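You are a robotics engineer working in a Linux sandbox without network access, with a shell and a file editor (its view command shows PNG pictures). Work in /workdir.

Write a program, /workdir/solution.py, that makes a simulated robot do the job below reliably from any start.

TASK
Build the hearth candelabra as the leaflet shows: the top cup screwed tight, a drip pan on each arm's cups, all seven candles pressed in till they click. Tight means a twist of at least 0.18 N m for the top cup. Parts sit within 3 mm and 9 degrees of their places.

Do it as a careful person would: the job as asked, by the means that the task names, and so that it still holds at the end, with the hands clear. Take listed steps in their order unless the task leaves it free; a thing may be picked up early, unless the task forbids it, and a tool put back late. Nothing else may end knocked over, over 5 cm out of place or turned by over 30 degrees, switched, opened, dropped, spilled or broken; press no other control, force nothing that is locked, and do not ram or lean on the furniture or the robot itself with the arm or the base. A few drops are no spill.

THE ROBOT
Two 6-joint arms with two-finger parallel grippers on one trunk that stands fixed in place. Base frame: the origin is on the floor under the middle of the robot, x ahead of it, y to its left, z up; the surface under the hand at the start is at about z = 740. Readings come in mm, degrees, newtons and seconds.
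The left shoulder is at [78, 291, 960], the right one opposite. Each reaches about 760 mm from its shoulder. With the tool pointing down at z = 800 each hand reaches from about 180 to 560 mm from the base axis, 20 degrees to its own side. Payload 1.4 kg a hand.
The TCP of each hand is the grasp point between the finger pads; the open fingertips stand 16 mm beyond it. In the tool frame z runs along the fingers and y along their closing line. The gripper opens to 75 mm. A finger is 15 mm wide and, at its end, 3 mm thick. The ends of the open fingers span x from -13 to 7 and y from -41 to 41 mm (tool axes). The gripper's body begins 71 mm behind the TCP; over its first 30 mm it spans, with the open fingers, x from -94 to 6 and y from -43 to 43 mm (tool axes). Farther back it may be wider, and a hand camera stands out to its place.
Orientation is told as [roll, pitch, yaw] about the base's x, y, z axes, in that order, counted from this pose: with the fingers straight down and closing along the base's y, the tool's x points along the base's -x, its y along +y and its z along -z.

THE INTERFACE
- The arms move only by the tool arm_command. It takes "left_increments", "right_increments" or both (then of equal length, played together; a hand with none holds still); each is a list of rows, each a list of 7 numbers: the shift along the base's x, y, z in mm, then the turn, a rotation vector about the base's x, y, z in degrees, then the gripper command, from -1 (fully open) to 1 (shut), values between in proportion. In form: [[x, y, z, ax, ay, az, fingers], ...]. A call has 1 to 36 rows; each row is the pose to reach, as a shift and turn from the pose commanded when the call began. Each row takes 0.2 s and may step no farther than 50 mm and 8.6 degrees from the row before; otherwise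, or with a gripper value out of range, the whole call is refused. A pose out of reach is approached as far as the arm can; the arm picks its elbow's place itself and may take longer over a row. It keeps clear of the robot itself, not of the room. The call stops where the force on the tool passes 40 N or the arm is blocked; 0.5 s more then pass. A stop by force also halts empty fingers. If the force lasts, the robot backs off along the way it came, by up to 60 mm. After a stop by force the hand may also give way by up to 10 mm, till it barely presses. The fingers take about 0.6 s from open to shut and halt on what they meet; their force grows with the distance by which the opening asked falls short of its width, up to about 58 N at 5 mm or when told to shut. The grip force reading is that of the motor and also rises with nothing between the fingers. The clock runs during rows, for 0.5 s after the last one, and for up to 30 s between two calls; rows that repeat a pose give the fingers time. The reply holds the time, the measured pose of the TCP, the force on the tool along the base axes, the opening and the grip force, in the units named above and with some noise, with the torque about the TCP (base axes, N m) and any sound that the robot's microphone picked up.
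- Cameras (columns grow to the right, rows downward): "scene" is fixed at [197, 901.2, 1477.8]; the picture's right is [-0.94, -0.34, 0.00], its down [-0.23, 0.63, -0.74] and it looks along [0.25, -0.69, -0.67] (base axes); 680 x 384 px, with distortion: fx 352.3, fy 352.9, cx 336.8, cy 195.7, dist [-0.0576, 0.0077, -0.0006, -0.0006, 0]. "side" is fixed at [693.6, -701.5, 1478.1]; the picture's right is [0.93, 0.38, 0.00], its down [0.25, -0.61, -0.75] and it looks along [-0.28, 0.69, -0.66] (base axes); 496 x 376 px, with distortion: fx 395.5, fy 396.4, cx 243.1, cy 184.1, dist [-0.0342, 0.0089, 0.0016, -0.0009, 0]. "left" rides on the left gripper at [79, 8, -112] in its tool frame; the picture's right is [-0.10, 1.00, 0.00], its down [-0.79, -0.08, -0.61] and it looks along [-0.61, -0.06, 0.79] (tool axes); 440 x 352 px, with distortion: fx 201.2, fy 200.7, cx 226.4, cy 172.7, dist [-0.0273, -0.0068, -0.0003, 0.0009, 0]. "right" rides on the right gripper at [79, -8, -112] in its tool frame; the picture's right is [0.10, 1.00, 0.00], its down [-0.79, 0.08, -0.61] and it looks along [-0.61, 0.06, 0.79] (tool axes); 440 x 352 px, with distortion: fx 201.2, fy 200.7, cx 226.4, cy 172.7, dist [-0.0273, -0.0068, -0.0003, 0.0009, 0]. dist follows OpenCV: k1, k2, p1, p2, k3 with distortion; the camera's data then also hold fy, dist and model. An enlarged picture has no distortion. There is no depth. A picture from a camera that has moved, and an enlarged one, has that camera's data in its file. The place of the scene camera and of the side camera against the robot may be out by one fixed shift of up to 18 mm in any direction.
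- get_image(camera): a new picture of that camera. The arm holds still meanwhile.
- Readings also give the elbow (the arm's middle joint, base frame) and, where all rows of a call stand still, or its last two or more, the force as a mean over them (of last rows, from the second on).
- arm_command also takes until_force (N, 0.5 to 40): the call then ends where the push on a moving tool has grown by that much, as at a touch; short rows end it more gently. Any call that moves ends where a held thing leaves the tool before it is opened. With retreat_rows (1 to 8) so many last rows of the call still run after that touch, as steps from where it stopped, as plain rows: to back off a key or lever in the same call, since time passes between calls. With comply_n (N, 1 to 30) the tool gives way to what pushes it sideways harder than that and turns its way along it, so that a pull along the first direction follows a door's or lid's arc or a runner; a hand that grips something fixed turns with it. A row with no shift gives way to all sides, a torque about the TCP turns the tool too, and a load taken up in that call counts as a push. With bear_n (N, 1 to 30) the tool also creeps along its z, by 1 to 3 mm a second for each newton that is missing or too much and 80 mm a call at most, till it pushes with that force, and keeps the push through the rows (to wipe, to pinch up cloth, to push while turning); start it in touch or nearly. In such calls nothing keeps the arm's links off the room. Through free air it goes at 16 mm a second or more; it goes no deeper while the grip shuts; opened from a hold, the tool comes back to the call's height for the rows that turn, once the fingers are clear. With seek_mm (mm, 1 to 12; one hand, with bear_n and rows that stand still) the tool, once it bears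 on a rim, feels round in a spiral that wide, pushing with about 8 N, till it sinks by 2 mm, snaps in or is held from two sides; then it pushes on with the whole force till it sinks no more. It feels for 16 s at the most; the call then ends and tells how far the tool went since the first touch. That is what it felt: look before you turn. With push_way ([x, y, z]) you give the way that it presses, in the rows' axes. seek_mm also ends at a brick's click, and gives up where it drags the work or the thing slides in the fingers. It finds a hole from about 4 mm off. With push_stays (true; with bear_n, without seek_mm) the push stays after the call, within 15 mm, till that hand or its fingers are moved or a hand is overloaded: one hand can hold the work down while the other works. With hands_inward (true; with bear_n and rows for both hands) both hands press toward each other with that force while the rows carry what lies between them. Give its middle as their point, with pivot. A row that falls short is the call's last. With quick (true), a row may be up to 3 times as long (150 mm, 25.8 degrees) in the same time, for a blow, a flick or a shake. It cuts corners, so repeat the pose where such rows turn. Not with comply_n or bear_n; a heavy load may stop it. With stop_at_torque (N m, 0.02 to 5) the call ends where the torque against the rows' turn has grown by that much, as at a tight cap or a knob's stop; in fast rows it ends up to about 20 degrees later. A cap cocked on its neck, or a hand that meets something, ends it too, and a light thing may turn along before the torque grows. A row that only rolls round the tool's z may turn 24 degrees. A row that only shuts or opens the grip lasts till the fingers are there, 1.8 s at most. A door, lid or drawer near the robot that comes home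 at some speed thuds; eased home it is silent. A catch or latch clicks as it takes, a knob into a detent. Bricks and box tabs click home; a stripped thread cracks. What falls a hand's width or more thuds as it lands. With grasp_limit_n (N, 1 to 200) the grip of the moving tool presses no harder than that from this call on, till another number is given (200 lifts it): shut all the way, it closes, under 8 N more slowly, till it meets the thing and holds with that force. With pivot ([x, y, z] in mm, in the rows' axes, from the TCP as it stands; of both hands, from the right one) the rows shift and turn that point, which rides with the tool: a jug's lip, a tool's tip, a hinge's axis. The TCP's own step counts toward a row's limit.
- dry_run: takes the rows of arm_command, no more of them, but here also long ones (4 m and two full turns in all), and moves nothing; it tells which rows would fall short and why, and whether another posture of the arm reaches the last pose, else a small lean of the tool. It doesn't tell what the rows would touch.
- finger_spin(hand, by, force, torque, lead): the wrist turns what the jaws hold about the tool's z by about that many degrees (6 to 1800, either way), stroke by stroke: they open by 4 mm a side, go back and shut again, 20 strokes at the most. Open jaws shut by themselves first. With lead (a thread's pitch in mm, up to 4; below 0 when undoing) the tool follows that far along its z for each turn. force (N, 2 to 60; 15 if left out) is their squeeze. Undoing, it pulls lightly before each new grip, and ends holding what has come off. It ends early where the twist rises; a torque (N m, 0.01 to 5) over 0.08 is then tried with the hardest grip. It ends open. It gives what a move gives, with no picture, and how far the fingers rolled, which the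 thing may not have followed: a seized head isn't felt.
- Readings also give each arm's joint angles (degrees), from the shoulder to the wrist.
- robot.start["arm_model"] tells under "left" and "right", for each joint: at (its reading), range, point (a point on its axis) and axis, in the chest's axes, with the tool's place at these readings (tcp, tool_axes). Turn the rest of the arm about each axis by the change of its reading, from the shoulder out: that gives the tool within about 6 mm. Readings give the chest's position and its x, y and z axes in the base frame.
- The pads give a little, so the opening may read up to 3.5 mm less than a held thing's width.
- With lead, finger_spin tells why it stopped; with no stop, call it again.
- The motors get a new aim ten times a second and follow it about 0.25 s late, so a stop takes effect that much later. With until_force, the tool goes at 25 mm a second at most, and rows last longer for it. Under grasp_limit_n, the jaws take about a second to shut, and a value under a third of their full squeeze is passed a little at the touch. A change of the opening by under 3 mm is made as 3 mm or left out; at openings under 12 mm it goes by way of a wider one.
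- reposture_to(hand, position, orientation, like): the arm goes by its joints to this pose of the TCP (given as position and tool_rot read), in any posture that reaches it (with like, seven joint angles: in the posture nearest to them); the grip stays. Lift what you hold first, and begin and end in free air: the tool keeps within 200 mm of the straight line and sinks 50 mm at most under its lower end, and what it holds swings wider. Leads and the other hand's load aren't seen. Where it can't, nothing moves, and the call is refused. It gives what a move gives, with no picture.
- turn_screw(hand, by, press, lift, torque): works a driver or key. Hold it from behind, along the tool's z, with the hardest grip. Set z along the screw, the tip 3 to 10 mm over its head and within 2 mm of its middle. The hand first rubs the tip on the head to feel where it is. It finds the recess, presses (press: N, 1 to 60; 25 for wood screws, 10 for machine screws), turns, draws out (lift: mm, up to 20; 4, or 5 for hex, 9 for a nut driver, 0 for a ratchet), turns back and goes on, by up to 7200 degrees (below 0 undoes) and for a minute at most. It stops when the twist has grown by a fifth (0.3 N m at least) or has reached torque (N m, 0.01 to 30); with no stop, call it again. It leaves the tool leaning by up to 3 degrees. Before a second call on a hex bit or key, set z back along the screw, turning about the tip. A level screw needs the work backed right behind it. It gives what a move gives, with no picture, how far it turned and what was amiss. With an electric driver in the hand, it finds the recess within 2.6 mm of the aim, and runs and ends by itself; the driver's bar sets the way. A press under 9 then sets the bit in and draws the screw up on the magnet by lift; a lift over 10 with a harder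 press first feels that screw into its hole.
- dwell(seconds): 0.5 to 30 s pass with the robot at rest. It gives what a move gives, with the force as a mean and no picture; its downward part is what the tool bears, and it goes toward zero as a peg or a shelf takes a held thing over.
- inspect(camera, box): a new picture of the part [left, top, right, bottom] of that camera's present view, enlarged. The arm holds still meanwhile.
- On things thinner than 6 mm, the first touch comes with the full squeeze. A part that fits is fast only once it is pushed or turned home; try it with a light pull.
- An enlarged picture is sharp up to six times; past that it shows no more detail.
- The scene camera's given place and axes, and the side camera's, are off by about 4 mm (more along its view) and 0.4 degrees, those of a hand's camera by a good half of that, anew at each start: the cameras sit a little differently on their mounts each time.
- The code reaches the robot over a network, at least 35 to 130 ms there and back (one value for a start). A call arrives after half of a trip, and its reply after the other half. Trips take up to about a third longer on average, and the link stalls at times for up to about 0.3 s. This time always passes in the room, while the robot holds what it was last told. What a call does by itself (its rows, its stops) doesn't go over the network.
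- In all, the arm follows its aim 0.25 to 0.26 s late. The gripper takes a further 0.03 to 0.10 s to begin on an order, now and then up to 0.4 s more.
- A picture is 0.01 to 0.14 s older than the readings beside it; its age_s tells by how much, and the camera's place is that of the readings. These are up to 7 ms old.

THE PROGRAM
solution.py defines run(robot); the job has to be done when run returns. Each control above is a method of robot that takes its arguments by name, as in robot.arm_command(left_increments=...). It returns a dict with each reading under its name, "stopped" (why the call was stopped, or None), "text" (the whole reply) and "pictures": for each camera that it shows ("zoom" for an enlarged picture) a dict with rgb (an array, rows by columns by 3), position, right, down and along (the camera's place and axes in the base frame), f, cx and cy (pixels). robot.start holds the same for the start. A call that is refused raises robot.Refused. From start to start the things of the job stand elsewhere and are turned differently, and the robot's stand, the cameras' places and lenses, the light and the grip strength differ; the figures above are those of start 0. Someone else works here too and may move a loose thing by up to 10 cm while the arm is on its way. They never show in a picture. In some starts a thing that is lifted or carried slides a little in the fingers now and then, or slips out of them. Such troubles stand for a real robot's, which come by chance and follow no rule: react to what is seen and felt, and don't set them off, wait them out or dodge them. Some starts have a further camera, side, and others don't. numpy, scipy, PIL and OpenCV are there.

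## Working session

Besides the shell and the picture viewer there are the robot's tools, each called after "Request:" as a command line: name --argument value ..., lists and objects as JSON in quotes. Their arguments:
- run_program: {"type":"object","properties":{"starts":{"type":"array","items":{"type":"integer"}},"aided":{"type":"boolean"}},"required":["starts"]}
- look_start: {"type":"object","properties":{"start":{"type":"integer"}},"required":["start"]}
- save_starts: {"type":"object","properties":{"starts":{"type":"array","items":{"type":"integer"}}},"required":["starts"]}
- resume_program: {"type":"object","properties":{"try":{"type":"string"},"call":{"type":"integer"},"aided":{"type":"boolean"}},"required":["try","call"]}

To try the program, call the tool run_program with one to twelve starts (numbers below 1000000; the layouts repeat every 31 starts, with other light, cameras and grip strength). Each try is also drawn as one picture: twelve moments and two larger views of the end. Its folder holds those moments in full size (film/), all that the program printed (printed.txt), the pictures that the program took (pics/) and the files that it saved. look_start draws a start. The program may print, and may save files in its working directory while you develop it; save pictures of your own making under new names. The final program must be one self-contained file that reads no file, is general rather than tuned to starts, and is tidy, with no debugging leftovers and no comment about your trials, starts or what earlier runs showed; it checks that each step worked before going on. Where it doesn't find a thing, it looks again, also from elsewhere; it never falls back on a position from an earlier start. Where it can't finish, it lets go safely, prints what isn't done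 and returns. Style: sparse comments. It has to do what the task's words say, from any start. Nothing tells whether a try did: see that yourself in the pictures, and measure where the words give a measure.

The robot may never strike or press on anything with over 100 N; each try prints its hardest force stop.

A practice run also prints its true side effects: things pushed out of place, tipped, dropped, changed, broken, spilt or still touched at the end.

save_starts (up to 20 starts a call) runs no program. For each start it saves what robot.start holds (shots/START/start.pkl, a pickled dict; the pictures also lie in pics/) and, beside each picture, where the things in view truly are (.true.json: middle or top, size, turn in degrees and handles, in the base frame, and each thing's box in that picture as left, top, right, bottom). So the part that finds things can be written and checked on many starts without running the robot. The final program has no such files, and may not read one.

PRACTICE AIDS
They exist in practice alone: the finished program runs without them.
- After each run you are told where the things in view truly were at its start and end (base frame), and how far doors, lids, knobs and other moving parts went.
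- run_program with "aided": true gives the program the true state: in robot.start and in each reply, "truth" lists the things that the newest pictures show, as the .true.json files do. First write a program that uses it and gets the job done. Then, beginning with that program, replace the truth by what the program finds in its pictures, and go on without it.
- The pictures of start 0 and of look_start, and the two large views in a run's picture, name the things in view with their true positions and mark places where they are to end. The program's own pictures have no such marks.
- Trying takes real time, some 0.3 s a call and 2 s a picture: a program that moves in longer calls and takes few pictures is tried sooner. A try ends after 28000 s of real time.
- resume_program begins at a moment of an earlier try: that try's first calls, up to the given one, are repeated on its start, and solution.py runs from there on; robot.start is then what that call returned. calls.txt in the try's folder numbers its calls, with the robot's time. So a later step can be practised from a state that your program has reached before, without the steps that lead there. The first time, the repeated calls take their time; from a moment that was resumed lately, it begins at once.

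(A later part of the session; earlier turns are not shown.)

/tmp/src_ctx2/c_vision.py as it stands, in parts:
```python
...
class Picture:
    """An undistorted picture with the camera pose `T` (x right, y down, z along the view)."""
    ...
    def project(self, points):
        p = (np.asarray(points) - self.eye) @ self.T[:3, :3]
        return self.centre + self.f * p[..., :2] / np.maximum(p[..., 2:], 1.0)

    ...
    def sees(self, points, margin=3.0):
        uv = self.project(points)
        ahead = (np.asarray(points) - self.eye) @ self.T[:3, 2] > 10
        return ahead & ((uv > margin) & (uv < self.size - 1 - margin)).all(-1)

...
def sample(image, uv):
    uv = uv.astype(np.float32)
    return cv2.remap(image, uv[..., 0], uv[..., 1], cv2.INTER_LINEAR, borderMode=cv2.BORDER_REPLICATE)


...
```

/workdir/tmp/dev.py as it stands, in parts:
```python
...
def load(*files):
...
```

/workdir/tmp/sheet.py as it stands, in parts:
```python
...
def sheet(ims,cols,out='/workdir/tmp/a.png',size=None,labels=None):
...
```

View /workdir/tmp/a.png

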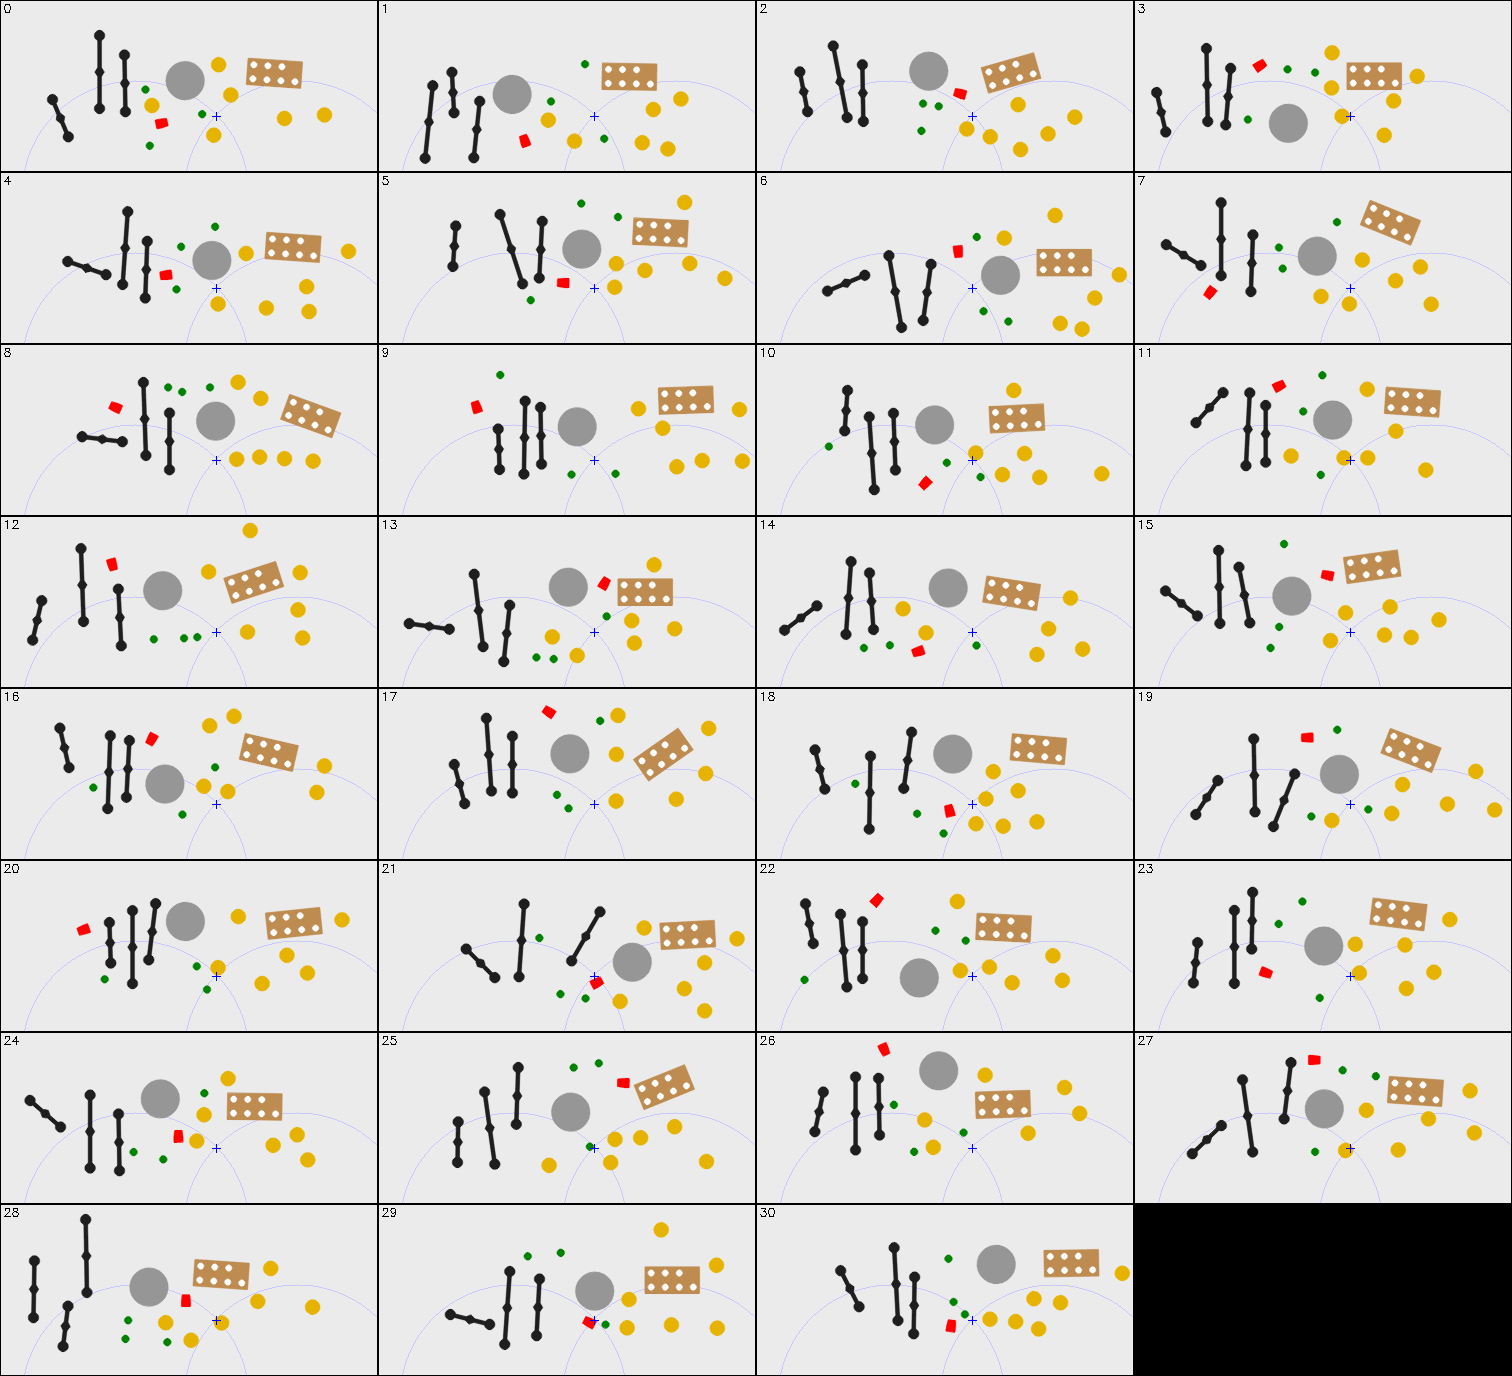

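```bash
cd /workdir && cat tmp/sheet.py; cat > tmp/col.py <<'E'
from dev import *
load('src/a_geom.py','src/b_shapes.py','src/c_vision.py','src/d_parts.py')
def tints(pic):
    r,g,b=np.moveaxis(np.log(pic.smooth+6),2,0); return np.dstack([g-r,g-b,g])
ims=[]
for n,c in [(1,'left'),(2,'right'),(7,'right'),(9,'left'),(13,'right'),(16,'left'),(21,'right'),(24,'right')]:
    pic=Picture(pickle.load(open(f'/workdir/shots/{n}/start.pkl','rb'))['pictures'][c])
    X=np.array([(x,y,740) for x in range(300,500,10) for y in range(-400,400,10)],float); X=X[pic.sees(X)]
    t=tints(pic); ref=np.median(sample(t,pic.project(X)[:,None])[:,0],0); a,b,l=np.moveaxis(t-ref,2,0)
    out=np.zeros_like(pic.rgb)
    table=(abs(a)<.09)&(abs(b)<.12)&(l>-1); brass=(b>.28)&(b>-.9*a)&(l>-1.5); wood=(a<-.3)&~brass&(l>-1.0); pale=~table&~brass&~wood&(l>-.35)
    out[table]=(0,120,0); out[brass]=(255,220,0); out[wood]=(200,80,0); out[pale]=(255,255,255)
    ims+=[pic.rgb,out]; print(n,c,ref)
sheet(ims,4)
E
cd tmp && python3 col.py
```

```text
import sys,cv2,numpy as np
def sheet(ims,cols,out='/workdir/tmp/a.png',size=None,labels=None):
    if size is None: size=(max(i.shape[1] for i in ims),max(i.shape[0] for i in ims))
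    L=[]
    for n,i in enumerate(ims):
        k=min(size[0]/i.shape[1],size[1]/i.shape[0])
        j=cv2.resize(i,None,fx=k,fy=k,interpolation=cv2.INTER_CUBIC if k>1 else cv2.INTER_AREA) if abs(k-1)>1e-6 else i
        if j.ndim==2: j=np.dstack([j]*3)
        c=np.zeros((size[1],size[0],3),np.uint8); c[:j.shape[0],:j.shape[1]]=j[:size[1],:size[0]]
        if labels: cv2.putText(c,str(labels[n]),(3,14),0,0.45,(255,255,0),1,cv2.LINE_AA)
        L.append(c)
    while len(L)%cols: L.append(np.zeros_like(L[0]))
    cv2.imwrite(out,np.vstack([np.hstack(L[i:i+cols]) for i in range(0,len(L),cols)])[...,::-1])
1 left [0.1  0.2  4.91]
2 right [0.12 0.18 4.84]
7 right [0.08 0.23 4.91]
9 left [0.13 0.2  4.93]
13 right [0.12 0.19 4.63]
16 left [0.11 0.2  4.93]
21 right [0.12 0.17 4.87]
24 right [0.1  0.21 4.97]
```

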